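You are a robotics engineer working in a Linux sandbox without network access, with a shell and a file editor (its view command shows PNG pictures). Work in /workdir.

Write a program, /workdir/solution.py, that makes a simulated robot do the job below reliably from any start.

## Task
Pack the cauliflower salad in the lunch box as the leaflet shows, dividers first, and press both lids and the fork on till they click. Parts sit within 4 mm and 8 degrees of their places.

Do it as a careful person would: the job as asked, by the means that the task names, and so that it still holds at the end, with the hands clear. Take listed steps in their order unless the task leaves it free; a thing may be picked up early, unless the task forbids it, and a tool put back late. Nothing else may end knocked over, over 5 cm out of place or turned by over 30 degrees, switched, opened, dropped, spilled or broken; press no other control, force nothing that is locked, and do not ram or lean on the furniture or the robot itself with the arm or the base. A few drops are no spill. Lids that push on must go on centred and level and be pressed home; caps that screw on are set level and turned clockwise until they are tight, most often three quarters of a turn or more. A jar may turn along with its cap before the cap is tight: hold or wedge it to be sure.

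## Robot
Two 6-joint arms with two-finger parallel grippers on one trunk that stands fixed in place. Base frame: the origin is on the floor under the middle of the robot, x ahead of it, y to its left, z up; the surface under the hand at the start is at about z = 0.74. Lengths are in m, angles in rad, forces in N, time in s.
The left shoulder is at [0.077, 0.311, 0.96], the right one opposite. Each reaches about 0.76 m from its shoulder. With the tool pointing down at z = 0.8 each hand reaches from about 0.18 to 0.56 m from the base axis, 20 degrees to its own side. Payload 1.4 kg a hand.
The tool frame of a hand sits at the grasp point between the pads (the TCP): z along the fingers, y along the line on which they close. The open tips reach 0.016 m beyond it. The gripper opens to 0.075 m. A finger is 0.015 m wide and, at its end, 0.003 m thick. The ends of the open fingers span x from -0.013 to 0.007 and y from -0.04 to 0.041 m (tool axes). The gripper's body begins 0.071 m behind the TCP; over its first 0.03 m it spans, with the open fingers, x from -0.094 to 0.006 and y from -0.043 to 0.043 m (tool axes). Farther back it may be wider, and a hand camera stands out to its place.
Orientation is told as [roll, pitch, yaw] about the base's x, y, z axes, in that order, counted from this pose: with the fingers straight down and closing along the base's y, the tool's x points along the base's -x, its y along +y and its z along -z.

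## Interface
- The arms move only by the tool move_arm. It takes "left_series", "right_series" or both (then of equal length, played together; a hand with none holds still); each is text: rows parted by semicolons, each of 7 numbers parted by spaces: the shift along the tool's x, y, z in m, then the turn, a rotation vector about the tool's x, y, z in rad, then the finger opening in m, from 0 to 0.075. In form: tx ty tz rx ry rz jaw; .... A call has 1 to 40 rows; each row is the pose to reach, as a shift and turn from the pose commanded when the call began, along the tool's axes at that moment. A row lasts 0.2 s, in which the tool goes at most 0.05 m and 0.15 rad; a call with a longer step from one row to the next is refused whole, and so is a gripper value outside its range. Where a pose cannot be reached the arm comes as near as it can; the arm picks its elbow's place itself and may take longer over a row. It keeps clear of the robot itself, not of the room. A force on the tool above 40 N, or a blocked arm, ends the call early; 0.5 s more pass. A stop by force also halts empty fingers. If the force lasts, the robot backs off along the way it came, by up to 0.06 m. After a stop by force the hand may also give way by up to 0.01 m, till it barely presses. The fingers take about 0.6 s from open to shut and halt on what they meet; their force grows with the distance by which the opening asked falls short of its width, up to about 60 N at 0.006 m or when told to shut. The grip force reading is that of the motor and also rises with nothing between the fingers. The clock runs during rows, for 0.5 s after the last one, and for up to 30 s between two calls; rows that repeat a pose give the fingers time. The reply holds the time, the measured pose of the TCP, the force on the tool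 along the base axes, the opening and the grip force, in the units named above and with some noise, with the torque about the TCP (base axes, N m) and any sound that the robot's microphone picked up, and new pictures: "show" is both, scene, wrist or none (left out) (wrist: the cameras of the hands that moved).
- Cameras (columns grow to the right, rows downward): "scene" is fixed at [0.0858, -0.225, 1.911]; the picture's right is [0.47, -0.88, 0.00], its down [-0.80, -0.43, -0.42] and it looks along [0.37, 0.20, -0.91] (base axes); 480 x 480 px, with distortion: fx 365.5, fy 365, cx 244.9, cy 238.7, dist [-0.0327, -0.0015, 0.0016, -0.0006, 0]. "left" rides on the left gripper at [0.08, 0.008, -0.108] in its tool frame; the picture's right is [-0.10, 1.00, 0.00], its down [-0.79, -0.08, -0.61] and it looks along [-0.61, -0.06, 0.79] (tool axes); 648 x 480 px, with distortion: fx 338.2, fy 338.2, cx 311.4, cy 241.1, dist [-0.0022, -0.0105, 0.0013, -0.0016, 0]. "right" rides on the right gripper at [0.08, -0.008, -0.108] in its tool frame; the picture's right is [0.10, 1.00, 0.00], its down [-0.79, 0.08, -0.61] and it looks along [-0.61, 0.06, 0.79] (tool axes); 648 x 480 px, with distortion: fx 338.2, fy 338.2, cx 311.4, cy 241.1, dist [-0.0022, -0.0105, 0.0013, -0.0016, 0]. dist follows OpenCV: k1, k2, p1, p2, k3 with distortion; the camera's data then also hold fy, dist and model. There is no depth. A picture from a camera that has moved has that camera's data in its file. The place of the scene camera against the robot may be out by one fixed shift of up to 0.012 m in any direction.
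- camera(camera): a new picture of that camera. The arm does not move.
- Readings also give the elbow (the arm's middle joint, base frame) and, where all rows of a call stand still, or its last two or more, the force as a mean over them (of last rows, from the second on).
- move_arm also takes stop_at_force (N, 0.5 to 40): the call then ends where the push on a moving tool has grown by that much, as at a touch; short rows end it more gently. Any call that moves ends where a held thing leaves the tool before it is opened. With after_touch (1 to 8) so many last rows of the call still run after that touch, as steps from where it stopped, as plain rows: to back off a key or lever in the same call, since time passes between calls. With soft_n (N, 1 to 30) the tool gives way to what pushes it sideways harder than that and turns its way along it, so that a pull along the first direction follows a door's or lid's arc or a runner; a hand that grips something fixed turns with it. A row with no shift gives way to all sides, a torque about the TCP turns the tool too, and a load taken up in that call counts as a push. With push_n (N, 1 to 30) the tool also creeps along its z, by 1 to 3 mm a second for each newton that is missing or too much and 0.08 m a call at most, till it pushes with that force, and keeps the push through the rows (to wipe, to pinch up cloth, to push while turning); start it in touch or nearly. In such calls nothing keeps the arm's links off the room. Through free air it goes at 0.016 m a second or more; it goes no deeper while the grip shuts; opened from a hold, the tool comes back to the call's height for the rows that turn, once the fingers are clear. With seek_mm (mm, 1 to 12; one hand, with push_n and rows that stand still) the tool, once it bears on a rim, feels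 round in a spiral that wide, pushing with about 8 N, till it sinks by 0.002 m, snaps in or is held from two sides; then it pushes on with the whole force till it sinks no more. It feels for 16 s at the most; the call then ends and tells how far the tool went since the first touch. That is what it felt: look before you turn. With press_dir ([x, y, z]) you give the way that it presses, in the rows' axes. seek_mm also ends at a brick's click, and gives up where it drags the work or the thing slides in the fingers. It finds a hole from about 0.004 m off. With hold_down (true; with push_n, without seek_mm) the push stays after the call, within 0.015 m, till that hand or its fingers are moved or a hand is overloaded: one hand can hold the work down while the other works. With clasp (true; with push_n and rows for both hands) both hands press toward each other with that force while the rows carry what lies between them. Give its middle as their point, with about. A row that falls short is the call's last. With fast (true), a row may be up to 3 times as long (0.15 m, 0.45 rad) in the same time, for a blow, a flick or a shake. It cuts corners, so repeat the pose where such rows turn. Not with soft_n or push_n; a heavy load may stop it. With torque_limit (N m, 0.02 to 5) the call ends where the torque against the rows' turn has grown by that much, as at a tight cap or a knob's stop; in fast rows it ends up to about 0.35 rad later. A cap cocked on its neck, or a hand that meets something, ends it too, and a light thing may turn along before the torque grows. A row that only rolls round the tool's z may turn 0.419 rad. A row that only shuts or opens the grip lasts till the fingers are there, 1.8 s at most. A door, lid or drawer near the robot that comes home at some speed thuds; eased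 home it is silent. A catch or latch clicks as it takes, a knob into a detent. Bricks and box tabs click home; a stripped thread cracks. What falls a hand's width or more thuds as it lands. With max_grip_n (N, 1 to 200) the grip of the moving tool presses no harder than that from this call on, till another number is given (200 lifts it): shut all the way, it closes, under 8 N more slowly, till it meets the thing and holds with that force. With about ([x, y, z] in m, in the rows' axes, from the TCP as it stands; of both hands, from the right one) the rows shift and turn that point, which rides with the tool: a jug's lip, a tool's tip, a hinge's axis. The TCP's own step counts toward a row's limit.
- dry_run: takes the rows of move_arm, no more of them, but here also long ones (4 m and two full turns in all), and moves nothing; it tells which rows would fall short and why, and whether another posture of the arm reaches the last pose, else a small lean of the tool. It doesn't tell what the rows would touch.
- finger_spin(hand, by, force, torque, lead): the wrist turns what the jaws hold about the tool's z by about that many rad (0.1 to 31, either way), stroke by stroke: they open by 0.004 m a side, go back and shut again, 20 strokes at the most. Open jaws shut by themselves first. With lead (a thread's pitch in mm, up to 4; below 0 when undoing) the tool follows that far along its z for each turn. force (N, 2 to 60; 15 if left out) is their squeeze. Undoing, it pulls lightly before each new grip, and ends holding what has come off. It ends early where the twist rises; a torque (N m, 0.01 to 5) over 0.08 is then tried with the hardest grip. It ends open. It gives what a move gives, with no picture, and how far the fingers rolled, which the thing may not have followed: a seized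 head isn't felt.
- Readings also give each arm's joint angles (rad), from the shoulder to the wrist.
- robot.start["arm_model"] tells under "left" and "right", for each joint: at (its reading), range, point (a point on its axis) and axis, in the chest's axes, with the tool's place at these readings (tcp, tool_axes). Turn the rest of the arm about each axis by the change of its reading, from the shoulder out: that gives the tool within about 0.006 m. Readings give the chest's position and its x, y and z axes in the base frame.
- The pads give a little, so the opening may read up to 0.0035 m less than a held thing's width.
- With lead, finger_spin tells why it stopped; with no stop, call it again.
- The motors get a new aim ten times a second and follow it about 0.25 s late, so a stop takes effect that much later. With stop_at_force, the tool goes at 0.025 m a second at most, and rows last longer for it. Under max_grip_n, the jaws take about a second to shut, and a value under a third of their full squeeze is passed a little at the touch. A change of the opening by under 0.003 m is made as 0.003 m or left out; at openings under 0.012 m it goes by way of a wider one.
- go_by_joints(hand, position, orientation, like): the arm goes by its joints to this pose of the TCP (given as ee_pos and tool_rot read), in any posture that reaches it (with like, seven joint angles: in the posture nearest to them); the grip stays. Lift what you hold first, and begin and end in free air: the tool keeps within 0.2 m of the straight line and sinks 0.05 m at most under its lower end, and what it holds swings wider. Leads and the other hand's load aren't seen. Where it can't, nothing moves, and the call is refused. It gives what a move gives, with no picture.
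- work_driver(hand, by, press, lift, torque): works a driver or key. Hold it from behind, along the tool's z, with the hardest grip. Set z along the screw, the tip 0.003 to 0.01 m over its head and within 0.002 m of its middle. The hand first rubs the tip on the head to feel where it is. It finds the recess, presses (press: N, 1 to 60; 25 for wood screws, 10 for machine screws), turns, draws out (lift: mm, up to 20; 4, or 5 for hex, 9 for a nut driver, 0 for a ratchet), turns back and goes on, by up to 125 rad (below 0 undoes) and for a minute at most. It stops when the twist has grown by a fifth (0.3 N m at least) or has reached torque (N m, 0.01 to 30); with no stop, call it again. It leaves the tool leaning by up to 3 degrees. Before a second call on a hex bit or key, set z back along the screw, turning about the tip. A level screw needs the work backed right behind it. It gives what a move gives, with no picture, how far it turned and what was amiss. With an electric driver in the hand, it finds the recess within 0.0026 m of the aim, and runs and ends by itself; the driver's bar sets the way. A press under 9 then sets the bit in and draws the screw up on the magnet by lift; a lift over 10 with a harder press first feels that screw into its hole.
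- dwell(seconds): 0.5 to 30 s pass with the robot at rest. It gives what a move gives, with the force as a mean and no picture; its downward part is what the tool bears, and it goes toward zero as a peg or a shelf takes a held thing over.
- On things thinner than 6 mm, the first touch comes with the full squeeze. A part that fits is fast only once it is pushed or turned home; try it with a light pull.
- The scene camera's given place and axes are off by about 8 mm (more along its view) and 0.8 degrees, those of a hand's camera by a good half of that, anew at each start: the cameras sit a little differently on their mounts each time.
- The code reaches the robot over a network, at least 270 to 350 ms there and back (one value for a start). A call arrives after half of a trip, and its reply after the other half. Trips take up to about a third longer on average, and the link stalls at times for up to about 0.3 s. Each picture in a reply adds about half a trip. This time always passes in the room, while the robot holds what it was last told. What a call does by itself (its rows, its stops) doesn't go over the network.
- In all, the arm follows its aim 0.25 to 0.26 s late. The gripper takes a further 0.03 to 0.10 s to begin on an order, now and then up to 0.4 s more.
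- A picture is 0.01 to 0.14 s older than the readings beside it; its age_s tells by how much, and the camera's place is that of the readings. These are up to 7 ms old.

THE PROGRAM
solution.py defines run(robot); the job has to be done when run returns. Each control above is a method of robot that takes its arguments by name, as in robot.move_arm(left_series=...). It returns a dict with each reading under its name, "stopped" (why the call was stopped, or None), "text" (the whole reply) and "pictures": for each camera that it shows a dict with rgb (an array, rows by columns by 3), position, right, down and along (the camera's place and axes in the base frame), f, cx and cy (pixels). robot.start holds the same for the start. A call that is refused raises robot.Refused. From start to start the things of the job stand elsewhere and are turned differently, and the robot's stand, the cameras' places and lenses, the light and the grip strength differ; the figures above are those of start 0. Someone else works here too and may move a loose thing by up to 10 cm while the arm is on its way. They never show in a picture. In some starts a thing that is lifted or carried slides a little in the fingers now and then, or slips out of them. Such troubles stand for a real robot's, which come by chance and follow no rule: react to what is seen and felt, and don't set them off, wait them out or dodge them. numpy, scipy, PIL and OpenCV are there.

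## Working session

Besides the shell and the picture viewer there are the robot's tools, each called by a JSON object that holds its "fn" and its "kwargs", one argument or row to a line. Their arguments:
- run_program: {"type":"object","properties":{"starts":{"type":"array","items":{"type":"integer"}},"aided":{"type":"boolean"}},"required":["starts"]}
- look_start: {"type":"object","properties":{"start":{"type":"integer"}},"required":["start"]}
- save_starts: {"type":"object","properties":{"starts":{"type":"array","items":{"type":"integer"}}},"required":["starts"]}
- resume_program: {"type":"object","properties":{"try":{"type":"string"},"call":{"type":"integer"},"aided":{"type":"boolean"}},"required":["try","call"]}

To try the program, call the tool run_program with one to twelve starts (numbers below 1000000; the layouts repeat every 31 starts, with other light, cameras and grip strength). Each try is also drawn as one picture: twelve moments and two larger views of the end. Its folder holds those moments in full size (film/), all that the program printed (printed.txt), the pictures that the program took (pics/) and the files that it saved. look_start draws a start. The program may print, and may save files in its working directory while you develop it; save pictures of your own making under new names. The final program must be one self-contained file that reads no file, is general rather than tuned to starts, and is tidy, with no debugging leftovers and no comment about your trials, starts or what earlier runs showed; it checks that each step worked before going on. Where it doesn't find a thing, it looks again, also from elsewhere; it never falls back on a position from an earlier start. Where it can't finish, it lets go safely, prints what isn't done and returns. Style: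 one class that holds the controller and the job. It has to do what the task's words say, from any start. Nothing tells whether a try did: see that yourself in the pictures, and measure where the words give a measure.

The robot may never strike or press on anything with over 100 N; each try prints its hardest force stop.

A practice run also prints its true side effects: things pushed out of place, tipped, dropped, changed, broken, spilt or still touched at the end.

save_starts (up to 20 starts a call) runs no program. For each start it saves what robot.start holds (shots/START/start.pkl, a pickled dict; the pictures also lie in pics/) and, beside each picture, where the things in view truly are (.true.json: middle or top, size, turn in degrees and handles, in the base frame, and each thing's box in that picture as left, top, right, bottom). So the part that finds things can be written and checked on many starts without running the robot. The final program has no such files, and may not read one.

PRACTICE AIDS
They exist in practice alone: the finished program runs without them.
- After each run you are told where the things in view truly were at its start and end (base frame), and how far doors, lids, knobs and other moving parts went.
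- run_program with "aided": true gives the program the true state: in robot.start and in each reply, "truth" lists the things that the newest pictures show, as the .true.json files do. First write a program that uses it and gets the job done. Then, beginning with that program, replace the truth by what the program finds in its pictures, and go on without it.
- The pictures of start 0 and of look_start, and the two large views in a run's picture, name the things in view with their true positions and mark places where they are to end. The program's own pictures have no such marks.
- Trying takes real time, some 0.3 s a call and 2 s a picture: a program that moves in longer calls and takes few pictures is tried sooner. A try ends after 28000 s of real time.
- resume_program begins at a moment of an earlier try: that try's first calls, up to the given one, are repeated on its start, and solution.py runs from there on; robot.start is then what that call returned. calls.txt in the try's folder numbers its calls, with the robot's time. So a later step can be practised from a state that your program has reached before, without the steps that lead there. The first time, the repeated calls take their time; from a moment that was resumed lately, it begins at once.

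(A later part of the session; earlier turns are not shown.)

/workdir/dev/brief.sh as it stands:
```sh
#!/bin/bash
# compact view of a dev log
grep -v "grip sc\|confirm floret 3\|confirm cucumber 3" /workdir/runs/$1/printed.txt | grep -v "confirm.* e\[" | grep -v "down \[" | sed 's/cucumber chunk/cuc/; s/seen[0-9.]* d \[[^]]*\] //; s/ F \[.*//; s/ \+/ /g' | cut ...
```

{"fn": "run_program", "kwargs": {
  "starts": [140,131,138,109,126,129],
  "aided": true
}}

```text
start 140: the program ran to its end; ended at 2173 s after 918 calls; force stops 0; side effects: none; picture: runs/046_start140/film.png
truly, at the start (base frame, m): lunch box middle [0.583, -0.034, 0.765], turned -87.0 degrees; divider middle [0.477, -0.309, 0.767], turned -78.0 degrees; divider middle [0.52, -0.3, 0.767], turned -78.0 degrees; raw floret middle [0.494, 0.479, 0.757], turned -144.0 degrees; raw floret middle [0.708, 0.232, 0.765], turned -12.0 degrees; raw floret middle [0.724, 0.383, 0.765], turned 4.0 degrees; raw floret middle [0.437, 0.086, 0.757], turned 60.0 degrees; raw floret middle [0.648, 0.307, 0.765], turned 98.0 degrees; raw floret middle [0.552, 0.294, 0.765], turned 163.0 degrees; cucumber chunk middle [0.57, 0.134, 0.752], turned -22.0 degrees; cucumber chunk middle [0.515, 0.409, 0.756], turned 178.0 degrees; cucumber chunk middle [0.653, 0.129, 0.752], turned -10.0 degrees; sweet corn cup middle [0.486, 0.182, 0.759], turned -87.0 degrees; dressing pot middle [0.446, 0.262, 0.758], turned 18.0 degrees; dressing pot lid middle [0.44, 0.386, 0.746], turned 124.0 degrees; lunch box lid middle [0.673, -0.415, 0.754], turned -89.0 degrees
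truly, at the end (base frame, m): lunch box middle [0.551, -0.04, 0.765], turned -93.0 degrees; divider middle [0.548, -0.086, 0.766], turned -3.0 degrees; divider middle [0.551, -0.029, 0.766], turned -3.0 degrees; raw floret middle [0.542, 0.055, 0.76], turned 72.0 degrees; raw floret middle [0.606, -0.002, 0.761], turned -25.0 degrees; raw floret middle [0.534, 0.007, 0.759], turned 15.0 degrees; raw floret middle [0.61, 0.047, 0.761], turned -30.0 degrees; raw floret middle [0.497, 0.009, 0.763], turned 81.0 degrees; raw floret middle [0.506, 0.051, 0.761], turned -113.0 degrees; cucumber chunk middle [0.606, -0.056, 0.756], turned -55.0 degrees; cucumber chunk middle [0.449, 0.119, 0.752], turned -91.0 degrees; cucumber chunk middle [0.5, -0.055, 0.756], turned -76.0 degrees; sweet corn cup middle [0.486, 0.182, 0.759], turned -87.0 degrees; dressing pot middle [0.446, 0.262, 0.758], turned 18.0 degrees; dressing pot lid middle [0.44, 0.386, 0.746], turned 124.0 degrees; lunch box lid middle [0.673, -0.415, 0.754], turned -89.0 degrees
E[4.7, 4.0, -0.0] t0
893   NO SLIDE
893 SLIDE top_strokes est[4.8, 4.2, 0.3] t0 TRUE[4.7, 4.0, -0.0] t0
893 NO PLAN cucumber chunk [ 0.59  -0.053  0.745] 0.0
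893   NO SLIDE
893 STUDY cucumber chunk [ 0.609 -0.054]
899   studied [0.87, 0.31, 0.15, 0.23, 0.32, 0.34, 0.18, 0.14, 0.26] est[4.8, 4.1, 0.3] t0 TRUE[4.7, 4.0, -0.0] t0
899 NO PLAN cucumber chunk [ 0.609 -0.054  0.744] 0.0
899 SLIDE side_strokes est[4.8, 4.1, 0.3] t0 TRUE[4.7, 4.0, -0.0] t0
899   NO SLIDE
899 SLIDE top_strokes est[4.8, 4.1, 0.3] t0 TRUE[4.7, 4.0, -0.0] t0
899 NO PLAN cucumber chunk [ 0.589 -0.053  0.744] 0.0
899   NO SLIDE
899 SLIDE top_strokes est[4.8, 4.1, 0.3] t0 TRUE[4.7, 4.0, -0.0] t0
899 NO PLAN cucumber chunk [ 0.589 -0.053  0.744] 0.0
899   NO SLIDE
899 STUDY cucumber chunk [ 0.609 -0.054]
905   studied [0.89] est[4.8, 4.2, 0.3] t0 TRUE[4.7, 4.0, -0.0] t0
905 NO PLAN cucumber chunk [ 0.609 -0.054  0.744] 0.0
905 SLIDE side_strokes est[4.8, 4.2, 0.3] t0 TRUE[4.7, 4.0, -0.0] t0
905   NO SLIDE
905 SLIDE top_strokes est[4.8, 4.2, 0.3] t0 TRUE[4.7, 4.0, -0.0] t0
905 NO PLAN cucumber chunk [ 0.59  -0.053  0.745] 0.0
905   NO SLIDE
905 SLIDE top_strokes est[4.8, 4.2, 0.3] t0 TRUE[4.7, 4.0, -0.0] t0
905 NO PLAN cucumber chunk [ 0.59  -0.053  0.745] 0.0
905   NO SLIDE
905 STUDY cucumber chunk [ 0.609 -0.054]
911   studied [0.86, 0.31, 0.14, 0.23, 0.31, 0.33, 0.17, 0.14, 0.25] est[4.8, 4.2, 0.2] t0 TRUE[4.8, 4.1, -0.0] t0
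911 NO PLAN cucumber chunk [ 0.61  -0.054  0.745] 0.0
911 SLIDE side_strokes est[4.8, 4.2, 0.2] t0 TRUE[4.8, 4.1, -0.0] t0
911   NO SLIDE
911 SLIDE top_strokes est[4.8, 4.2, 0.2] t0 TRUE[4.8, 4.1, -0.0] t0
911 NO PLAN cucumber chunk [ 0.591 -0.053  0.745] 0.0
911   NO SLIDE
911 SLIDE top_strokes est[4.8, 4.2, 0.2] t0 TRUE[4.8, 4.1, -0.0] t0
911 NO PLAN cucumber chunk [ 0.591 -0.053  0.745] 0.0
911   NO SLIDE
911 STUDY cucumber chunk [ 0.61  -0.054]
917   studied [0.88] est[4.8, 4.1, 0.3] t0 TRUE[4.7, 4.0, -0.0] t0
917 NO PLAN cucumber chunk [ 0.609 -0.054  0.745] 0.0
917 SLIDE side_strokes est[4.8, 4.1, 0.3] t0 TRUE[4.7, 4.0, -0.0] t0
917   NO SLIDE
917 SLIDE top_strokes est[4.8, 4.1, 0.3] t0 TRUE[4.7, 4.0, -0.0] t0
917 NO PLAN cucumber chunk [ 0.589 -0.053  0.745] 0.0
917   NO SLIDE
917 SLIDE top_strokes est[4.8, 4.1, 0.3] t0 TRUE[4.7, 4.0, -0.0] t0
917 NO PLAN cucumber chunk [ 0.589 -0.053  0.745] 0.0
917   NO SLIDE
Stopped: a cucumber chunk is not in its place
Not done: cucumber chunk, corn cup, dressing pot, dressing pot lid, lunch box lid, fork
918 END 1825 122

start 131: the program ran to its end; ended at 2014 s after 840 calls; force stops 0; side effects: none; picture: runs/046_start131/film.png
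truly, at the start (base frame, m): lunch box middle [0.553, 0.072, 0.765], turned -90.0 degrees; divider middle [0.412, -0.215, 0.767], turned -103.0 degrees; divider middle [0.455, -0.224, 0.767], turned -103.0 degrees; raw floret middle [0.522, 0.484, 0.765], turned -90.0 degrees; raw floret middle [0.704, 0.39, 0.765], turned 101.0 degrees; raw floret middle [0.673, 0.483, 0.765], turned 4.0 degrees; raw floret middle [0.442, 0.569, 0.757], turned 85.0 degrees; raw floret middle [0.591, 0.583, 0.757], turned -68.0 degrees; raw floret middle [0.48, 0.232, 0.757], turned -24.0 degrees; cucumber chunk middle [0.497, 0.418, 0.76], turned -10.0 degrees; cucumber chunk middle [0.462, 0.502, 0.752], turned 157.0 degrees; cucumber chunk middle [0.593, 0.255, 0.752], turned -61.0 degrees; sweet corn cup middle [0.402, 0.234, 0.759], turned 11.0 degrees; dressing pot middle [0.423, 0.397, 0.758], turned 93.0 degrees; dressing pot lid middle [0.362, 0.516, 0.746], turned -149.0 degrees; lunch box lid middle [0.642, -0.276, 0.754], turned -89.0 degrees
truly, at the end (base frame, m): lunch box middle [0.556, 0.075, 0.765], turned -90.0 degrees; divider middle [0.556, 0.029, 0.766], turned 180.0 degrees; divider middle [0.556, 0.086, 0.766], turned 180.0 degrees; raw floret middle [0.506, 0.165, 0.761], turned -74.0 degrees; raw floret middle [0.608, 0.116, 0.761], turned 45.0 degrees; raw floret middle [0.505, 0.114, 0.761], turned 1.0 degrees; raw floret middle [0.557, 0.162, 0.761], turned -5.0 degrees; raw floret middle [0.556, 0.113, 0.761], turned -158.0 degrees; raw floret middle [0.609, 0.162, 0.761], turned 112.0 degrees; cucumber chunk middle [0.506, 0.058, 0.756], turned -25.0 degrees; cucumber chunk middle [0.557, 0.057, 0.756], turned 112.0 degrees; cucumber chunk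 middle [0.608, 0.061, 0.756], turned -76.0 degrees; sweet corn cup middle [0.517, -0.006, 0.763], turned -19.0 degrees; dressing pot middle [0.596, -0.005, 0.762], turned 108.0 degrees; dressing pot lid middle [0.596, -0.005, 0.778], turned -134.0 degrees; lunch box lid middle [0.556, 0.075, 0.797], turned -90.0 degrees
9, -2.2, 0.3] t0
744   confirm floret 3 sc0.92 seen0.90 d [0.2, -0.1, 0.2] est[-0.9, -0.2, 0.4] t0 TRUE[-0.0, -0.3, 0.3] t0
744   confirm floret 3 sc0.96 seen1.00 d [0.1, 0.1, 0.1] est[-1.1, -0.9, 0.5] t0 TRUE[-0.0, -1.3, 0.3] t0
744   confirm floret 3 sc0.88 seen0.84 d [-0.0, -0.0, -0.0] est[0.9, -0.2, -0.0] t0 TRUE[0.9, -0.3, 0.3] t0
744   confirm floret 3 sc0.95 seen0.94 d [-0.2, -0.3, 0.0] est[-0.5, 2.3, 1.0] t0 TRUE[1.0, 1.8, 0.3] t0
744 DONE floret
744 INSPECT 3
750   confirm cucumber 3 sc0.85 seen0.73 d [-0.0, -0.3, 0.1] est[1.2, -0.5, 0.5] t0 TRUE[0.9, -0.6, -0.0] t0
750   confirm cucumber 3 sc0.89 seen0.71 d [0.1, -0.3, -0.2] est[0.7, 2.7, -0.3] t0 TRUE[1.0, 2.0, -0.0] t0
750   confirm cucumber 3 sc0.80 seen0.81 d [0.1, -0.3, 0.0] est[0.3, -0.6, 0.1] t1 TRUE[0.9, -0.8, -0.0] t0
750 DONE cucumber chunk
750 PICK lunch box lid [ 0.645 -0.275] right cost3.6 direct
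753   confirm lunch bo 1 sc0.93 seen0.71 d [1.2, -2.1, -0.7] e[4.6, -0.7, -2.0] t0/0
759   down [1.2, 0.3, 0.2] [-0.5, 0.4, -0.1] att [2.0, 45.0, 0.0] F [1.0, -0.0, 3.0]
763   grip sc0.63 seen0.56 w 59.8 d [0.8, 0.5, 1.8] [-0.4, 0.0, 0.3] e[3.6, -1.1, -1.2] t1/1
771   box sh0.33 seen0.15 d [-0.0, -0.2, 0.1] -0.1 z 0.4 e [4.1, -2.1]
772   down [-0.1, 0.1, 0.5] [0.1, -0.2, -0.0] att [1.0, 44.0, -1.0] F [8.0, 10.0, -0.0]
772   let go est[-0.0, 0.1, 1.5] t0 F [8.0, 10.0, -0.0]
774 PRESS lunch box lid
778   covered
778   confirm lunch bo 1 sc0.96 seen0.73 d [-1.1, 1.1, -0.3] est[-1.2, 1.1, -0.3] t0 TRUE[1.0, -0.0, 2.5] t0
784   down [0.9, -0.7, 2.2] [-0.0, 0.0, -0.3] att [0.0, 32.0, 0.0] F [-2.0, 1.0, 4.0]
   ! 790 move_arm ['heard: snap']
792   pressed 19 True
792 DONE lunch box lid
792 PICK fork [0.399 0.085] left cost0.6 direct
794   confirm fork 1 sc0.97 seen0.76 d [-0.3, 1.0, -0.2] 
803   down [1.1, -1.5, 1.4] [0.2, -0.4, -0.0] att [-124.0, -15.0, -0.0] F [0.0, -1.0, 3.0]
808   grip sc1.00 seen0.41 w 13.4 d [-0.1, -0.2, 2.4] [0.0, 0.2, -0.0] 
815   down [-0.3, -0.6, 2.2] [-0.3, -0.2, -0.1] att [88.0, -15.0, -8.0] F [1.0, -0.0, 2.0]
815   let go est[-1.2, -0.7, 4.4] t8 F [1.0, -0.0, 2.0]
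817 INSPECT 1
824   confirm fork 3 sc0.75 seen0.79 d [0.5, 0.0, 1.1] est[0.4, 0.1, 1.1] t1
824 PRESS fork
827   confirm fork 1 sc0.81 seen0.70 d [-0.3, 0.2, 0.1] est[0.1, 0.3, 1.3] t0
832   down [0.5, -0.1, 3.0] [0.0, 0.3, 0.1] att [-14.0, 32.0, -0.0] F [-1.0, 0.0, 5.0]
   ! 837 move_arm ['heard: snap']
839   pressed 16 True
839 DONE fork
The lunch box is packed and shut, with the fork on it.
840 END 1723 82

start 138: the program ran to its end; ended at 2010 s after 856 calls; force stops 0; side effects: none; picture: runs/046_start138/film.png
truly, at the start (base frame, m): lunch box middle [0.536, -0.075, 0.765], turned -81.0 degrees; divider middle [0.415, -0.371, 0.767], turned -111.0 degrees; divider middle [0.456, -0.387, 0.767], turned -111.0 degrees; raw floret middle [0.522, 0.334, 0.765], turned -90.0 degrees; raw floret middle [0.598, 0.185, 0.765], turned 148.0 degrees; raw floret middle [0.534, 0.423, 0.757], turned 25.0 degrees; raw floret middle [0.534, 0.235, 0.765], turned -87.0 degrees; raw floret middle [0.598, 0.257, 0.765], turned 98.0 degrees; raw floret middle [0.57, 0.099, 0.757], turned -4.0 degrees; cucumber chunk middle [0.389, 0.055, 0.752], turned -144.0 degrees; cucumber chunk middle [0.642, 0.4, 0.752], turned -117.0 degrees; cucumber chunk middle [0.677, 0.234, 0.76], turned -44.0 degrees; sweet corn cup middle [0.424, 0.157, 0.759], turned 22.0 degrees; dressing pot middle [0.405, 0.285, 0.758], turned -11.0 degrees; dressing pot lid middle [0.402, 0.367, 0.746], turned 161.0 degrees; lunch box lid middle [0.615, -0.466, 0.754], turned -95.0 degrees
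truly, at the end (base frame, m): lunch box middle [0.539, -0.075, 0.765], turned -80.0 degrees; divider middle [0.536, -0.065, 0.766], turned -170.0 degrees; divider middle [0.547, -0.12, 0.766], turned -170.0 degrees; raw floret middle [0.523, 0.011, 0.761], turned -78.0 degrees; raw floret middle [0.581, -0.029, 0.761], turned 143.0 degrees; raw floret middle [0.533, -0.038, 0.761], turned -144.0 degrees; raw floret middle [0.473, 0.004, 0.761], turned -108.0 degrees; raw floret middle [0.483, -0.045, 0.761], turned 93.0 degrees; raw floret middle [0.573, 0.023, 0.761], turned 24.0 degrees; cucumber chunk middle [0.591, -0.083, 0.756], turned -44.0 degrees; cucumber chunk middle [0.542, -0.092, 0.756], turned 178.0 degrees; cucumber chunk middle [0.492, -0.1, 0.756], turned -92.0 degrees; sweet corn cup middle [0.514, -0.162, 0.763], turned 92.0 degrees; dressing pot middle [0.592, -0.148, 0.762], turned 14.0 degrees; dressing pot lid middle [0.592, -0.148, 0.778], turned -112.0 degrees; lunch box lid middle [0.539, -0.075, 0.797], turned -80.0 degrees
oret 3 sc0.93 seen0.93 d [-0.1, -0.2, 0.0] est[-0.3, -1.9, 0.3] t0 TRUE[0.6, -1.8, 0.3] t0
759   confirm floret 3 sc0.96 seen1.00 d [-0.2, -0.2, 0.1] est[-1.0, -1.9, 0.3] t0 TRUE[0.4, -2.0, 0.3] t0
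759   confirm floret 3 sc0.91 seen0.90 d [-0.0, -0.1, 0.1] est[-2.2, -1.1, 0.3] t0 TRUE[-1.5, -1.4, 0.3] t0
759   confirm floret 3 sc0.89 seen0.92 d [-0.1, -0.2, -0.1] est[0.8, 0.2, 0.0] t0 TRUE[1.2, 0.2, 0.3] t0
759   confirm floret 3 sc0.92 seen0.94 d [-0.3, 0.0, 0.0] est[-0.5, 0.0, 0.3] t0 TRUE[0.1, 1.1, 0.3] t0
759 DONE floret
759 INSPECT 3
765   confirm cucumber 3 sc0.82 seen0.89 d [0.3, 0.2, -0.4] est[0.9, 0.5, -0.1] t1 TRUE[1.1, 0.7, -0.0] t0
765   confirm cucumber 3 sc0.86 seen0.87 d [0.3, 0.3, -0.6] est[1.0, 1.5, 0.0] t1 TRUE[1.5, 1.8, -0.0] t0
765   confirm cucumber 3 sc0.90 seen0.77 d [0.4, 0.1, -0.3] est[-1.1, 0.0, -0.4] t0 TRUE[-1.3, 0.1, -0.0] t0
765 DONE cucumber chunk
765 PICK lunch box lid [ 0.618 -0.467] right cost0.5 direct
767   confirm lunch bo 1 sc0.94 seen0.74 d [-0.7, -2.2, -0.7] e[2.1, -2.8, -0.2] t0/0
776   down [1.5, -0.2, 1.7] [-0.8, -0.9, 0.1] att [-5.0, 30.0, -0.0] F [2.0, -0.0, 2.0]
780   grip sc0.78 seen0.52 w 59.9 d [1.0, 0.2, -0.3] [-0.2, 0.0, 0.3] e[0.9, -1.0, -2.4] t1/1
789   down [0.4, -0.7, -0.0] [0.2, 0.2, 0.1] att [11.0, 31.0, -0.0] F [-1.0, -0.0, 2.0]
789   let go est[0.2, -0.7, 1.0] t0 F [-1.0, -0.0, 2.0]
791 PRESS lunch box lid
794   covered
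794   confirm lunch bo 1 sc0.95 seen0.74 d [0.5, 0.5, 0.5] est[0.5, 0.4, 0.5] t0 TRUE[0.0, 0.0, 2.5] t0
801   down [0.0, -0.2, 2.0] [0.4, 0.2, -0.5] att [10.0, 23.0, -0.0] F [-3.0, -1.0, 6.0]
   ! 806 move_arm ['heard: snap']
808   pressed 16 True
808 DONE lunch box lid
808 PICK fork [ 0.404 -0.07 ] right cost0.8 direct
810   confirm fork 1 sc0.91 seen0.95 d [-1.2, 0.5, -0.2] 
821   down [1.0, 0.6, 0.6] [0.8, 0.4, -0.0] att [95.0, -7.0, 0.0] F [-1.0, -1.0, 1.0]
826   grip sc0.80 seen0.39 w 13.5 d [0.2, -0.5, 1.1] [-0.0, -0.1, 0.2] 
831   down [0.3, -0.5, 0.4] [0.2, 0.2, -0.1] att [-79.0, -7.0, 8.0] F [-2.0, -1.0, 2.0]
831   let go est[-0.8, -0.5, 2.0] t7 F [-2.0, -1.0, 2.0]
833 INSPECT 1
839   confirm fork 3 sc0.74 seen0.81 d [1.3, 1.1, -0.2] est[1.3, 0.9, -0.2] t1
839 PRESS fork
842   confirm fork 1 sc0.75 seen0.80 d [0.1, -0.5, 0.2] est[1.2, 0.3, -0.0] t1
849   down [0.2, 0.2, 3.1] [-0.4, -0.6, -0.4] att [27.0, 23.0, 0.0] F [-1.0, -1.0, 4.0]
   ! 853 move_arm ['heard: snap']
855   pressed 13 True
855 DONE fork
The lunch box is packed and shut, with the fork on it.
856 END 1733 91

start 109: the program ran to its end; ended at 3492 s after 1423 calls; force stops 0; side effects: none; picture: runs/046_start109/film.png
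truly, at the start (base frame, m): lunch box middle [0.583, -0.034, 0.765], turned -87.0 degrees; divider middle [0.477, -0.309, 0.767], turned -78.0 degrees; divider middle [0.52, -0.299, 0.767], turned -78.0 degrees; raw floret middle [0.494, 0.479, 0.757], turned -144.0 degrees; raw floret middle [0.708, 0.233, 0.765], turned -11.0 degrees; raw floret middle [0.724, 0.383, 0.765], turned 4.0 degrees; raw floret middle [0.437, 0.087, 0.757], turned 60.0 degrees; raw floret middle [0.648, 0.307, 0.765], turned 98.0 degrees; raw floret middle [0.552, 0.294, 0.765], turned 163.0 degrees; cucumber chunk middle [0.57, 0.134, 0.752], turned -22.0 degrees; cucumber chunk middle [0.515, 0.409, 0.756], turned 178.0 degrees; cucumber chunk middle [0.653, 0.129, 0.752], turned -10.0 degrees; sweet corn cup middle [0.486, 0.183, 0.759], turned -87.0 degrees; dressing pot middle [0.446, 0.262, 0.758], turned 18.0 degrees; dressing pot lid middle [0.44, 0.386, 0.746], turned 124.0 degrees; lunch box lid middle [0.673, -0.415, 0.754], turned -89.0 degrees
truly, at the end (base frame, m): lunch box middle [0.584, -0.03, 0.765], turned -87.0 degrees; divider middle [0.587, -0.076, 0.766], turned 3.0 degrees; divider middle [0.583, -0.018, 0.766], turned 3.0 degrees; raw floret middle [0.58, 0.01, 0.761], turned 54.0 degrees; raw floret middle [0.631, 0.01, 0.761], turned -3.0 degrees; raw floret middle [0.579, 0.059, 0.761], turned 51.0 degrees; raw floret middle [0.628, 0.062, 0.761], turned -10.0 degrees; raw floret middle [0.531, 0.008, 0.761], turned 87.0 degrees; raw floret middle [0.529, 0.057, 0.761], turned -106.0 degrees; cucumber chunk middle [0.586, -0.046, 0.756], turned -56.0 degrees; cucumber chunk middle [0.636, -0.047, 0.756], turned 178.0 degrees; cucumber chunk middle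 [0.534, -0.048, 0.756], turned 162.0 degrees; sweet corn cup middle [0.549, -0.112, 0.763], turned 123.0 degrees; dressing pot lid middle [0.628, -0.108, 0.778], turned -34.0 degrees; lunch box lid middle [0.584, -0.03, 0.797], turned -87.0 degrees; picnic fork middle [0.448, 0.122, 0.746], turned -90.0 degrees
2] e[0.8, -3.1, 1.0] t175/180
1322   down [-2.2, 0.8, -0.8] [1.1, 0.7, -0.0] att [-89.0, 0.0, 4.0] F [-1.0, 0.0, 2.0]
1326   grip sc0.77 seen0.32 w 13.5 d [1.8, 0.1, 1.5] [0.0, 0.1, -0.1] e[1.7, -1.2, -0.5] t126/125
1334   down [0.1, -1.6, -0.7] [-0.1, 0.4, -0.4] att [-89.0, -1.0, 54.0] F [-2.0, 0.0, 4.0]
1336 STUDY fork [0.428 0.12 ]
1342   admit [('fork', 0.73), ('fork', 0.37), ('fork', 0.29), ('fork', 0.25), ('fork', 0.31), ('fork', 0.33)] [('fork', 'e[0.8, -0.7, 1.3] t176/180')]
1342   studied [0.11, 0.03, 0.28, 0.19, 0.32, 0.33, 0.31, 0.0, 0.1, 0.0, 0.06, 0.0] e[-22.6, 1.0, -0.1] t0/180
1342 STUDY fork [0.451 0.118]
1348   studied [0.7, 0.55, 0.78, 0.65, 0.62, 0.66, 0.64, 0.75, 0.49, 0.48, 0.5, 0.54, 0.56] e[0.7, -0.6, 0.8] t172/180
1348 PICK fork [0.451 0.118] left cost24.9 [0.43 0.12]
1350   confirm fork 1 sc0.87 seen1.00 d [0.0, -1.6, -0.2] e[0.6, -2.2, 0.6] t174/180
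1357   down [5.4, -2.5, 24.2] [-1.0, -2.0, -0.5] att [-92.0, -0.0, 5.0] F [4.0, -2.0, -2.0]
1359   PICK FAILED w 26.4
1359 STUDY fork [0.451 0.117]
1365   studied [0.7, 0.58, 0.77, 0.74, 0.56, 0.65, 0.62, 0.75, 0.45, 0.51, 0.49, 0.55, 0.5] e[0.3, -0.9, 1.2] t172/180
1365 PICK fork [0.451 0.118] left cost24.8 [0.43 0.12]
1367   confirm fork 1 sc0.79 seen0.55 d [1.0, -0.1, 0.6] e[1.2, -1.0, 1.7] t172/180
1373   down [0.1, -0.3, 0.2] [-0.2, 0.7, 0.1] att [88.0, 1.0, -7.0] F [-0.0, -1.0, 2.0]
1377   grip sc0.81 seen0.39 w 13.2 d [1.1, 0.5, 0.8] [-0.0, 0.4, 0.0] e[0.6, -1.8, 0.3] t127/134
1385   down [-1.0, 0.5, -0.3] [-0.3, -0.2, -0.1] att [90.0, 0.0, -54.0] F [-1.0, 0.0, 5.0]
1387 STUDY fork [0.428 0.12 ]
1394   admit [('fork', 0.74), ('fork', 0.4), ('fork', 0.3), ('fork', 0.33), ('fork', 0.32), ('fork', 0.19)] [('fork', 'e[0.0, -0.1, 1.8] t176/180')]
1394   studied [0.06, 0.14, 0.17, 0.14, 0.19, 0.16, 0.19, 0.13, 0.12, 0.14, 0.0, 0.0] e[-20.6, -2.0, -0.1] t0/180
1394 STUDY fork [0.449 0.122]
1400   studied [0.71, 0.55, 0.76, 0.64, 0.58, 0.64, 0.61, 0.73, 0.49, 0.45, 0.47, 0.53, 0.54] e[0.7, 0.1, 0.7] t172/180
1400 PICK fork [0.449 0.122] left cost24.9 [0.43 0.12]
1402   confirm fork 1 sc0.92 seen0.55 d [0.4, -0.3, 0.6] e[1.1, -0.2, 1.3] t173/180
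1412   down [0.2, 0.1, -0.0] [-0.7, 0.3, 0.1] att [90.0, 0.0, -7.0] F [-1.0, -0.0, 3.0]
1416   grip sc0.87 seen0.39 w 13.5 d [1.3, 0.4, -0.2] [-0.0, 0.5, 0.0] e[0.1, -1.5, 0.9] t126/133
1420   down [-0.5, 0.6, -0.3] [-0.3, -0.2, -0.5] att [90.0, -0.0, -54.0] F [-1.0, -0.0, 5.0]
Stopped: a fork is not in its place
Not done: fork
1423 END 2897 160

start 126: the program ran to its end; ended at 2025 s after 842 calls; force stops 0; side effects: none; picture: runs/046_start126/film.png
truly, at the start (base frame, m): lunch box middle [0.503, 0.022, 0.765], turned -90.0 degrees; divider middle [0.366, -0.209, 0.767], turned -99.0 degrees; divider middle [0.41, -0.216, 0.767], turned -99.0 degrees; raw floret middle [0.598, 0.518, 0.757], turned -85.0 degrees; raw floret middle [0.665, 0.514, 0.757], turned -67.0 degrees; raw floret middle [0.366, 0.405, 0.757], turned 89.0 degrees; raw floret middle [0.414, 0.418, 0.756], turned -88.0 degrees; raw floret middle [0.527, 0.529, 0.757], turned 65.0 degrees; raw floret middle [0.348, 0.321, 0.757], turned -36.0 degrees; cucumber chunk middle [0.51, 0.376, 0.76], turned -107.0 degrees; cucumber chunk middle [0.623, 0.422, 0.76], turned 90.0 degrees; cucumber chunk middle [0.66, 0.312, 0.76], turned -109.0 degrees; sweet corn cup middle [0.384, 0.246, 0.759], turned -85.0 degrees; dressing pot middle [0.365, 0.131, 0.758], turned -88.0 degrees; dressing pot lid middle [0.386, 0.52, 0.746], turned -176.0 degrees; lunch box lid middle [0.574, -0.437, 0.754], turned -103.0 degrees
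truly, at the end (base frame, m): lunch box middle [0.504, 0.023, 0.765], turned -90.0 degrees; divider middle [0.505, -0.023, 0.766], turned -179.0 degrees; divider middle [0.504, 0.034, 0.766], turned -180.0 degrees; raw floret middle [0.454, 0.061, 0.761], turned 157.0 degrees; raw floret middle [0.504, 0.064, 0.761], turned -151.0 degrees; raw floret middle [0.453, 0.111, 0.761], turned -1.0 degrees; raw floret middle [0.555, 0.064, 0.761], turned -175.0 degrees; raw floret middle [0.504, 0.113, 0.761], turned -27.0 degrees; raw floret middle [0.553, 0.113, 0.761], turned -126.0 degrees; cucumber chunk middle [0.456, 0.005, 0.756], turned 75.0 degrees; cucumber chunk middle [0.504, 0.006, 0.756], turned 0.0 degrees; cucumber chunk middle [0.554, 0.006, 0.756], turned 146.0 degrees; sweet corn cup middle [0.466, -0.058, 0.763], turned -173.0 degrees; dressing pot middle [0.545, -0.057, 0.762], turned 1.0 degrees; dressing pot lid middle [0.545, -0.057, 0.778], turned -160.0 degrees; lunch box lid middle [0.504, 0.023, 0.797], turned -89.0 degrees
floret 3 sc0.90 seen0.97 d [-0.1, 0.2, 0.0] est[-2.1, -0.7, 0.0] t0 TRUE[-1.8, -0.4, 0.3] t0
744   confirm floret 3 sc0.93 seen0.89 d [0.1, 0.2, 0.0] est[0.8, -0.8, 0.2] t0 TRUE[0.2, -1.1, 0.3] t0
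744   confirm floret 3 sc0.96 seen1.00 d [-0.0, 0.1, -0.0] est[0.4, 0.2, -0.1] t0 TRUE[0.2, -0.3, 0.3] t0
744   confirm floret 3 sc0.92 seen0.94 d [0.0, 0.3, 0.1] est[0.5, -1.0, 0.3] t0 TRUE[0.1, -2.1, 0.3] t0
744   confirm floret 3 sc0.97 seen0.91 d [-0.1, 0.3, 0.2] est[-1.4, 1.2, 0.2] t0 TRUE[-0.9, 0.6, 0.3] t0
744 DONE floret
744 INSPECT 3
750   confirm cucumber 3 sc0.78 seen0.85 d [0.1, -0.1, 0.0] est[-0.3, -0.1, 0.4] t1 TRUE[-0.1, -0.8, -0.0] t0
750   confirm cucumber 3 sc0.84 seen0.85 d [0.0, -0.1, 0.0] est[2.6, -0.6, 0.6] t1 TRUE[2.9, -1.6, -0.0] t0
750   confirm cucumber 3 sc0.86 seen0.84 d [0.1, -0.1, -0.1] est[-1.6, -0.8, 0.2] t0 TRUE[-1.1, -1.0, -0.0] t0
750 DONE cucumber chunk
750 PICK lunch box lid [ 0.574 -0.437] right cost0.5 direct
753   confirm lunch bo 1 sc0.94 seen0.74 d [0.1, -1.9, 0.4] e[-0.4, -1.6, -0.2] t0/0
765   down [2.0, -0.5, 2.0] [-0.6, -0.6, -0.6] att [-13.0, 30.0, -0.0] F [3.0, -1.0, -1.0]
769   grip sc0.76 seen0.53 w 59.7 d [0.6, 0.3, 0.5] [-0.3, 0.2, -0.0] e[2.7, 1.7, -1.2] t1/1
781   down [0.3, -0.3, -0.8] [-0.3, -0.5, -0.2] att [0.0, 31.0, -0.0] F [2.0, 1.0, 1.0]
781   let go est[0.5, -0.4, 0.2] t0 F [2.0, 1.0, 1.0]
783 PRESS lunch box lid
787   covered
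787   confirm lunch bo 1 sc0.96 seen0.74 d [0.4, -0.5, 0.5] est[0.4, -0.4, 0.5] t0 TRUE[0.0, 0.0, 2.5] t0
792   down [-1.0, 1.0, 1.0] [-0.1, -0.2, 0.1] att [0.0, 26.0, 0.0] F [2.0, -2.0, 5.0]
   ! 798 move_arm ['heard: snap']
800   pressed 19 True
800 DONE lunch box lid
800 PICK fork [0.351 0.012] left cost0.6 direct
802   confirm fork 1 sc0.88 seen0.95 d [-0.9, 0.0, -0.7] 
809   down [-1.3, 1.1, -1.6] [1.4, 1.1, 0.4] att [-78.0, 15.0, 0.0] F [-1.0, 1.0, 3.0]
813   grip sc0.64 seen0.40 w 13.2 d [-0.7, 0.1, 0.6] [0.0, 0.1, -0.1] 
821   down [-0.1, -0.0, 2.0] [-0.1, -0.3, -0.1] att [-91.0, 14.0, 4.0] F [3.0, -2.0, 4.0]
821   let go est[-0.5, -0.1, 3.6] t4 F [3.0, -2.0, 4.0]
823 INSPECT 1
829   confirm fork 3 sc0.74 seen0.78 d [0.1, -0.1, 0.8] est[0.0, -0.1, 0.8] t1
829 PRESS fork
832   confirm fork 1 sc0.79 seen0.72 d [-0.1, -0.1, 0.1] est[-0.1, -0.1, 0.8] t1
837   down [-0.6, 0.7, 2.5] [0.5, 0.2, 0.4] att [-30.0, 26.0, 0.0] F [2.0, -2.0, 5.0]
   ! 839 move_arm ['heard: snap']
841   pressed 7 True
841 DONE fork
The lunch box is packed and shut, with the fork on it.
842 END 1721 80

start 129: the program ran to its end; ended at 2213 s after 908 calls; force stops 0; side effects: none; picture: runs/046_start129/film.png
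truly, at the start (base frame, m): lunch box middle [0.445, -0.113, 0.765], turned -89.0 degrees; divider middle [0.304, -0.336, 0.767], turned -80.0 degrees; divider middle [0.347, -0.328, 0.767], turned -80.0 degrees; raw floret middle [0.434, 0.432, 0.757], turned -111.0 degrees; raw floret middle [0.485, 0.097, 0.757], turned -23.0 degrees; raw floret middle [0.567, 0.428, 0.757], turned -31.0 degrees; raw floret middle [0.585, 0.348, 0.765], turned 93.0 degrees; raw floret middle [0.498, 0.257, 0.765], turned 98.0 degrees; raw floret middle [0.605, 0.267, 0.765], turned -140.0 degrees; cucumber chunk middle [0.401, 0.219, 0.76], turned -81.0 degrees; cucumber chunk middle [0.32, 0.434, 0.752], turned -177.0 degrees; cucumber chunk middle [0.4, 0.064, 0.752], turned 63.0 degrees; sweet corn cup middle [0.309, 0.003, 0.759], turned -121.0 degrees; dressing pot middle [0.318, 0.221, 0.758], turned -123.0 degrees; dressing pot lid middle [0.323, 0.321, 0.746], turned -53.0 degrees; lunch box lid middle [0.51, -0.488, 0.754], turned 80.0 degrees
truly, at the end (base frame, m): lunch box middle [0.446, -0.11, 0.765], turned -89.0 degrees; divider middle [0.448, -0.156, 0.766], turned -179.0 degrees; divider middle [0.447, -0.099, 0.766], turned -179.0 degrees; raw floret middle [0.445, -0.022, 0.761], turned 158.0 degrees; raw floret middle [0.495, -0.019, 0.761], turned 8.0 degrees; raw floret middle [0.446, -0.071, 0.761], turned -102.0 degrees; raw floret middle [0.395, -0.074, 0.761], turned -57.0 degrees; raw floret middle [0.396, -0.022, 0.761], turned 145.0 degrees; cucumber chunk middle [0.397, -0.125, 0.756], turned -99.0 degrees; cucumber chunk middle [0.447, -0.127, 0.756], turned -147.0 degrees; cucumber chunk middle [0.497, -0.127, 0.756], turned 154.0 degrees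; sweet corn cup middle [0.408, -0.192, 0.763], turned -31.0 degrees; dressing pot middle [0.486, -0.192, 0.762], turned -92.0 degrees; dressing pot lid middle [0.486, -0.192, 0.778], turned 36.0 degrees; lunch box lid middle [0.446, -0.11, 0.797], turned 91.0 degrees; picnic fork middle [0.447, -0.116, 0.812], turned -89.0 degrees
floret 3 sc0.97 seen0.85 d [-0.1, -0.1, 0.1] est[-1.1, -1.7, 0.2] t0 TRUE[-1.8, -1.5, 0.3] t0
798 DONE floret
798 INSPECT 3
804   confirm cucumber 3 sc0.82 seen0.97 d [0.2, 0.1, -0.1] est[0.4, 0.2, -0.0] t2 TRUE[-0.2, 0.2, -0.0] t0
804   confirm cucumber 3 sc0.84 seen0.73 d [0.2, 0.1, -0.3] est[-0.3, 0.1, -0.5] t1 TRUE[-1.2, -0.3, -0.0] t0
804   confirm cucumber 3 sc0.87 seen0.94 d [0.1, 0.2, -0.0] est[1.1, 3.2, 0.2] t1 TRUE[0.9, 2.7, -0.0] t0
804 DONE cucumber chunk
804 PICK lunch box lid [ 0.509 -0.489] right cost0.0 direct
806   confirm lunch bo 1 sc1.00 seen0.75 d [-0.1, -0.5, -1.0] e[-0.9, -1.8, -1.8] t0/0
813   down [-2.4, 1.3, -2.8] [-0.1, 0.7, -0.1] att [-10.0, 7.0, -0.0] F [-7.0, 3.0, 1.0]
817   grip sc0.97 seen0.51 w 59.7 d [-0.2, 0.3, -0.2] [-0.1, -0.0, 0.0] e[1.7, 0.4, -1.5] t1/2
825   down [0.5, 0.2, 0.4] [-0.4, 0.0, -0.2] att [1.0, 7.0, -0.0] F [0.0, -0.0, 2.0]
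825   let go est[0.5, 0.1, 1.4] t0 F [0.0, -0.0, 2.0]
827 PRESS lunch box lid
830   covered
830   confirm lunch bo 1 sc0.96 seen0.72 d [0.1, -0.2, 0.6] est[0.1, -0.2, 0.6] t0 TRUE[0.0, 0.0, 2.5] t0
835   down [-0.9, -0.5, 1.7] [0.2, 0.7, -0.3] att [0.0, 6.0, 0.0] F [-3.0, -1.0, 4.0]
   ! 841 move_arm ['heard: snap']
843   pressed 19 True
843 DONE lunch box lid
843 PICK fork [ 0.309 -0.16 ] right cost0.2 direct
845   confirm fork 1 sc1.00 seen0.56 d [0.7, -0.0, -0.3] 
853   down [-0.0, -0.3, 0.9] [-0.7, -0.5, -0.2] att [81.0, 0.0, -0.0] F [0.0, -0.0, 3.0]
   ! 855 move_arm ['stopped in row 8 (right hand): the held thing left the tool; the commanded pose is now the measured one']
857   PICK FAILED w 0.0
857 STUDY fork [ 0.311 -0.159]
863   studied [0.91] e[2.0, 0.7, -1.0] t0/0
863 PICK fork [ 0.314 -0.155] right cost1.5 direct
865   confirm fork 1 sc1.00 seen0.56 d [-1.4, -0.6, -0.5] 
871   down [-0.1, 0.5, 1.0] [0.8, -0.2, -0.1] att [81.0, -0.0, -0.0] F [0.0, 0.0, 2.0]
875   grip sc1.00 seen0.39 w 13.2 d [-0.0, -0.4, 0.9] [-0.0, -0.3, -0.2] 
881   down [-0.1, 0.2, 0.5] [-0.0, -0.0, 0.2] att [90.0, 1.0, -0.0] F [-0.0, 1.0, 2.0]
881   let go est[0.1, 0.2, 1.5] t0 F [-0.0, 1.0, 2.0]
883 INSPECT 1
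889   confirm fork 3 sc0.84 seen0.78 d [1.0, 0.5, -0.4] est[0.7, 0.5, -0.4] t2
889 PRESS fork
892   confirm fork 1 sc0.85 seen0.80 d [0.3, -0.2, -0.2] est[0.9, 0.2, -0.6] t3
900   down [0.7, 0.2, 4.0] [-1.5, -1.0, -0.4] att [16.0, 6.0, 0.0] F [2.0, 1.0, 7.0]
   ! 905 move_arm ['heard: snap']
907   pressed 16 True
907 DONE fork
The lunch box is packed and shut, with the fork on it.
908 END 1892 88
```

```bash
cd /workdir/dev; cp sol_clean045.py ../solution.py; ./brief.sh 046_start140 | awk '/DONE floret/{f=1} f' | head -150
```

```text
544 DONE floret
544 STUDY cuc [0.518 0.412]
550 studied [0.44, 0.88, 0.38, 0.88, 0.13, 0.05, 0.08, 0.05, 0.23, 0.07, 0.01, 0.05] e[1.2, 2.0, 3.0] t13/13
550 PICK cuc [0.571 0.135] left cost9.0 [0.45 0.04]
573 PICK cuc [0.451 0.039] right cost7.5 direct
607 let go est[0.3, 1.6, 20.9] t5
610 confirm cucumber 1 sc0.91 est[0.9, 0.8, -0.0] t0 TRUE[1.3, 0.9, -0.0] t0
610 PICK cuc [0.655 0.131] left cost7.3 direct
627 PUT FAILED
627 PUT FAILED
636 STUDY cuc [0.449 0.04 ]
642 studied [0.94] e[1.8, 1.2, -0.2] t0/0
642 PICK cuc [0.519 0.411] left cost6.8 direct
652 PICK FAILED w 63.9
652 STUDY cuc [0.519 0.411]
659 studied [0.45, 0.87, 0.39, 0.88, 0.14, 0.04, 0.05, 0.06, 0.26, 0.06, 0.0, 0.05] e[0.9, 2.0, 3.0] t13/13
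659 PICK cuc [0.451 0.039] right cost5.2 direct
688 let go est[-1.9, -2.2, 22.9] t10
690 *** BIAS 1 (0, -0.0045)
691 box sh0.07 0.7 z -0.4 e [17.1, 11.5]
691 INSPECT 1
693 box sh0.15 -0.7 z 0.9 e [29.5, 5.1]
695 box sh0.09 0.6 z -1.2 e [31.4, 6.6]
697 box sh0.18 -0.9 z -1.7 e [32.3, 5.4]
699 box sh0.15 -0.4 z -0.4 e [31.1, 4.6]
699 confirm cucumber 0 sc0.00 est[-0.0, -4.5, 0.0] t0 TRUE[27.7, 2.9, -0.0] t0
699 STUDY cuc [ 0.499 -0.058]
705 admit [('cucumb', 0.94), ('cucumb', 0.83)] [('cuc', 'e[1.7, 2.4, -0.1] t0/0')]
705 studied [0.0, 0.11, 0.12, 0.08, 0.0, 0.01, 0.02, 0.03, 0.08] est[-0.0, -4.5, 0.0] t0 TRUE[27.7, 3.0, -0.0]
705 PICK cuc [ 0.529 -0.051] right cost4.3 direct
707 confirm cucumber 1 sc0.91 est[-23.1, 3.0, 0.3] t0 TRUE[-23.3, 3.0, -0.0] t0
731 let go est[2.6, -0.7, 22.4] t11
734 confirm cucumber 1 sc0.93 est[1.5, -0.5, 0.2] t0 TRUE[0.9, -0.5, -0.0] t0
734 PICK cuc [0.519 0.411] left cost3.9 [0.45 0.12]
757 PUT FAILED
768 PICK cuc [0.448 0.12 ] right cost2.4 direct
805 let go est[-0.3, -0.3, 18.1] t0
808 confirm cucumber 1 sc0.93 est[0.2, -0.3, 0.2] t0 TRUE[-0.1, 0.2, -0.0] t0
808 INSPECT 3
814 NO PLAN cuc [ 0.609 -0.054 0.745] 0.2
814 SLIDE side_strokes est[4.7, 4.2, 0.4] t0 TRUE[4.7, 4.0, -0.0] t0
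814 NO SLIDE
814 SLIDE top_strokes est[4.7, 4.2, 0.4] t0 TRUE[4.7, 4.0, -0.0] t0
814 NO SLIDE
814 PICK cuc [ 0.553 -0.055] right cost5.1 [0.45 0.12]
816 confirm cucumber 1 sc0.94 est[0.4, -0.8, 0.6] t0 TRUE[-0.1, 0.2, -0.0] t0
839 STUDY cuc [ 0.61 -0.054]
845 studied [0.87, 0.3, 0.13, 0.23, 0.3, 0.34, 0.16, 0.15, 0.25] est[4.8, 4.2, 0.3] t0 TRUE[4.7, 4.0, -0.0] t0
845 NO PLAN cuc [ 0.609 -0.054 0.745] 0.0
845 SLIDE side_strokes est[4.8, 4.2, 0.3] t0 TRUE[4.7, 4.0, -0.0] t0
845 NO SLIDE
845 SLIDE top_strokes est[4.8, 4.2, 0.3] t0 TRUE[4.7, 4.0, -0.0] t0
845 NO PLAN cuc [ 0.589 -0.053 0.745] 0.0
845 NO SLIDE
845 STUDY cuc [ 0.609 -0.054]
851 studied [0.87, 0.31, 0.12, 0.23, 0.32, 0.32, 0.17, 0.14, 0.26] est[4.7, 4.1, 0.3] t0 TRUE[4.7, 4.0, -0.0] 
851 NO PLAN cuc [ 0.609 -0.054 0.744] 0.0
851 SLIDE side_strokes est[4.7, 4.1, 0.3] t0 TRUE[4.7, 4.0, -0.0] t0
851 NO SLIDE
851 SLIDE top_strokes est[4.7, 4.1, 0.3] t0 TRUE[4.7, 4.0, -0.0] t0
851 NO PLAN cuc [ 0.589 -0.053 0.745] 0.0
851 NO SLIDE
851 STUDY cuc [ 0.609 -0.054]
857 studied [0.88, 0.3, 0.13, 0.24, 0.33, 0.31, 0.16, 0.14, 0.25] est[4.8, 4.2, 0.3] t0 TRUE[4.7, 4.0, -0.0] t
857 NO PLAN cuc [ 0.609 -0.054 0.744] 0.0
857 SLIDE side_strokes est[4.8, 4.2, 0.3] t0 TRUE[4.7, 4.0, -0.0] t0
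857 NO SLIDE
857 SLIDE top_strokes est[4.8, 4.2, 0.3] t0 TRUE[4.7, 4.0, -0.0] t0
857 NO PLAN cuc [ 0.589 -0.053 0.744] 0.0
857 NO SLIDE
857 STUDY cuc [ 0.609 -0.054]
863 studied [0.87, 0.3, 0.14, 0.22, 0.32, 0.34, 0.17, 0.13, 0.24] est[4.7, 4.2, 0.3] t0 TRUE[4.7, 4.0, -0.0] t
863 NO PLAN cuc [ 0.609 -0.054 0.745] 0.0
863 SLIDE side_strokes est[4.7, 4.2, 0.3] t0 TRUE[4.7, 4.0, -0.0] t0
863 NO SLIDE
863 SLIDE top_strokes est[4.7, 4.2, 0.3] t0 TRUE[4.7, 4.0, -0.0] t0
863 NO PLAN cuc [ 0.59 -0.053 0.745] 0.0
863 NO SLIDE
863 STUDY cuc [ 0.609 -0.054]
869 studied [0.88, 0.31, 0.14, 0.23, 0.32, 0.32, 0.17, 0.14, 0.25] est[4.8, 4.2, 0.3] t0 TRUE[4.7, 4.0, -0.0] 
869 NO PLAN cuc [ 0.609 -0.054 0.745] 0.0
869 SLIDE side_strokes est[4.8, 4.2, 0.3] t0 TRUE[4.7, 4.0, -0.0] t0
869 NO SLIDE
869 SLIDE top_strokes est[4.8, 4.2, 0.3] t0 TRUE[4.7, 4.0, -0.0] t0
869 NO PLAN cuc [ 0.589 -0.053 0.745] 0.0
869 NO SLIDE
869 SLIDE top_strokes est[4.8, 4.2, 0.3] t0 TRUE[4.7, 4.0, -0.0] t0
869 NO PLAN cuc [ 0.589 -0.053 0.745] 0.0
869 NO SLIDE
869 STUDY cuc [ 0.609 -0.054]
875 studied [0.88, 0.31, 0.15, 0.23, 0.33, 0.32, 0.18, 0.14, 0.26] est[4.7, 4.1, 0.3] t0 TRUE[4.7, 4.0, -0.0] 
875 NO PLAN cuc [ 0.609 -0.054 0.745] 0.0
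875 SLIDE side_strokes est[4.7, 4.1, 0.3] t0 TRUE[4.7, 4.0, -0.0] t0
875 NO SLIDE
875 SLIDE top_strokes est[4.7, 4.1, 0.3] t0 TRUE[4.7, 4.0, -0.0] t0
875 NO PLAN cuc [ 0.59 -0.053 0.745] 0.0
875 NO SLIDE
875 SLIDE top_strokes est[4.7, 4.1, 0.3] t0 TRUE[4.7, 4.0, -0.0] t0
875 NO PLAN cuc [ 0.59 -0.053 0.745] 0.0
875 NO SLIDE
875 STUDY cuc [ 0.609 -0.054]
881 studied [0.88] est[4.8, 4.1, 0.3] t0 TRUE[4.7, 4.0, -0.0] t0
881 NO PLAN cuc [ 0.609 -0.054 0.745] 0.0
881 SLIDE side_strokes est[4.8, 4.1, 0.3] t0 TRUE[4.7, 4.0, -0.0] t0
881 NO SLIDE
881 SLIDE top_strokes est[4.8, 4.1, 0.3] t0 TRUE[4.7, 4.0, -0.0] t0
881 NO PLAN cuc [ 0.59 -0.053 0.745] 0.0
881 NO SLIDE
881 SLIDE top_strokes est[4.8, 4.1, 0.3] t0 TRUE[4.7, 4.0, -0.0] t0
881 NO PLAN cuc [ 0.59 -0.053 0.745] 0.0
881 NO SLIDE
881 STUDY cuc [ 0.609 -0.054]
887 studied [0.87, 0.3, 0.12, 0.22, 0.33, 0.33, 0.17, 0.14, 0.24] est[4.8, 4.2, 0.2] t0 TRUE[4.7, 4.0, -0.0] t
887 NO PLAN cuc [ 0.609 -0.054 0.745] 0.0
887 SLIDE side_strokes est[4.8, 4.2, 0.2] t0 TRUE[4.7, 4.0, -0.0] t0
887 NO SLIDE
887 SLIDE top_strokes est[4.8, 4.2, 0.2] t0 TRUE[4.7, 4.0, -0.0] t0
887 NO PLAN cuc [ 0.589 -0.053 0.745] 0.0
887 NO SLIDE
887 STUDY cuc [ 0.609 -0.054]
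893 studied [0.87, 0.3, 0.13, 0.23, 0.33, 0.32, 0.17, 0.15, 0.26] est[4.8, 4.2, 0.3] t0 TRUE[4.7, 4.0, -0.0] t
893 NO PLAN cuc [ 0.609 -0.054 0.745] 0.0
893 SLIDE side_strokes est[4.8, 4.2, 0.3] t0 TRUE[4.7, 4.0, -0.0] t0
893 NO SLIDE
893 SLIDE top_strokes est[4.8, 4.2, 0.3] t0 TRUE[4.7, 4.0, -0.0] t0
893 NO PLAN cuc [ 0.59 -0.053 0.745] 0.0
893 NO SLIDE
893 STUDY cuc [ 0.609 -0.054]
899 studied [0.87, 0.31, 0.15, 0.23, 0.32, 0.34, 0.18, 0.14, 0.26] est[4.8, 4.1, 0.3] t0 TRUE[4.7, 4.0, -0.0] 
899 NO PLAN cuc [ 0.609 -0.054 0.744] 0.0
899 SLIDE side_strokes est[4.8, 4.1, 0.3] t0 TRUE[4.7, 4.0, -0.0] t0
899 NO SLIDE
899 SLIDE top_strokes est[4.8, 4.1, 0.3] t0 TRUE[4.7, 4.0, -0.0] t0
899 NO PLAN cuc [ 0.589 -0.053 0.744] 0.0
899 NO SLIDE
899 SLIDE top_strokes est[4.8, 4.1, 0.3] t0 TRUE[4.7, 4.0, -0.0] t0
899 NO PLAN cuc [ 0.589 -0.053 0.744] 0.0
899 NO SLIDE
899 STUDY cuc [ 0.609 -0.054]
905 studied [0.89] est[4.8, 4.2, 0.3] t0 TRUE[4.7, 4.0, -0.0] t0
905 NO PLAN cuc [ 0.609 -0.054 0.744] 0.0
905 SLIDE side_strokes est[4.8, 4.2, 0.3] t0 TRUE[4.7, 4.0, -0.0] t0
905 NO SLIDE
905 SLIDE top_strokes est[4.8, 4.2, 0.3] t0 TRUE[4.7, 4.0, -0.0] t0
905 NO PLAN cuc [ 0.59 -0.053 0.745] 0.0
905 NO SLIDE
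905 SLIDE top_strokes est[4.8, 4.2, 0.3] t0 TRUE[4.7, 4.0, -0.0] t0
905 NO PLAN cuc [ 0.59 -0.053 0.745] 0.0
905 NO SLIDE
905 STUDY cuc [ 0.609 -0.054]
```

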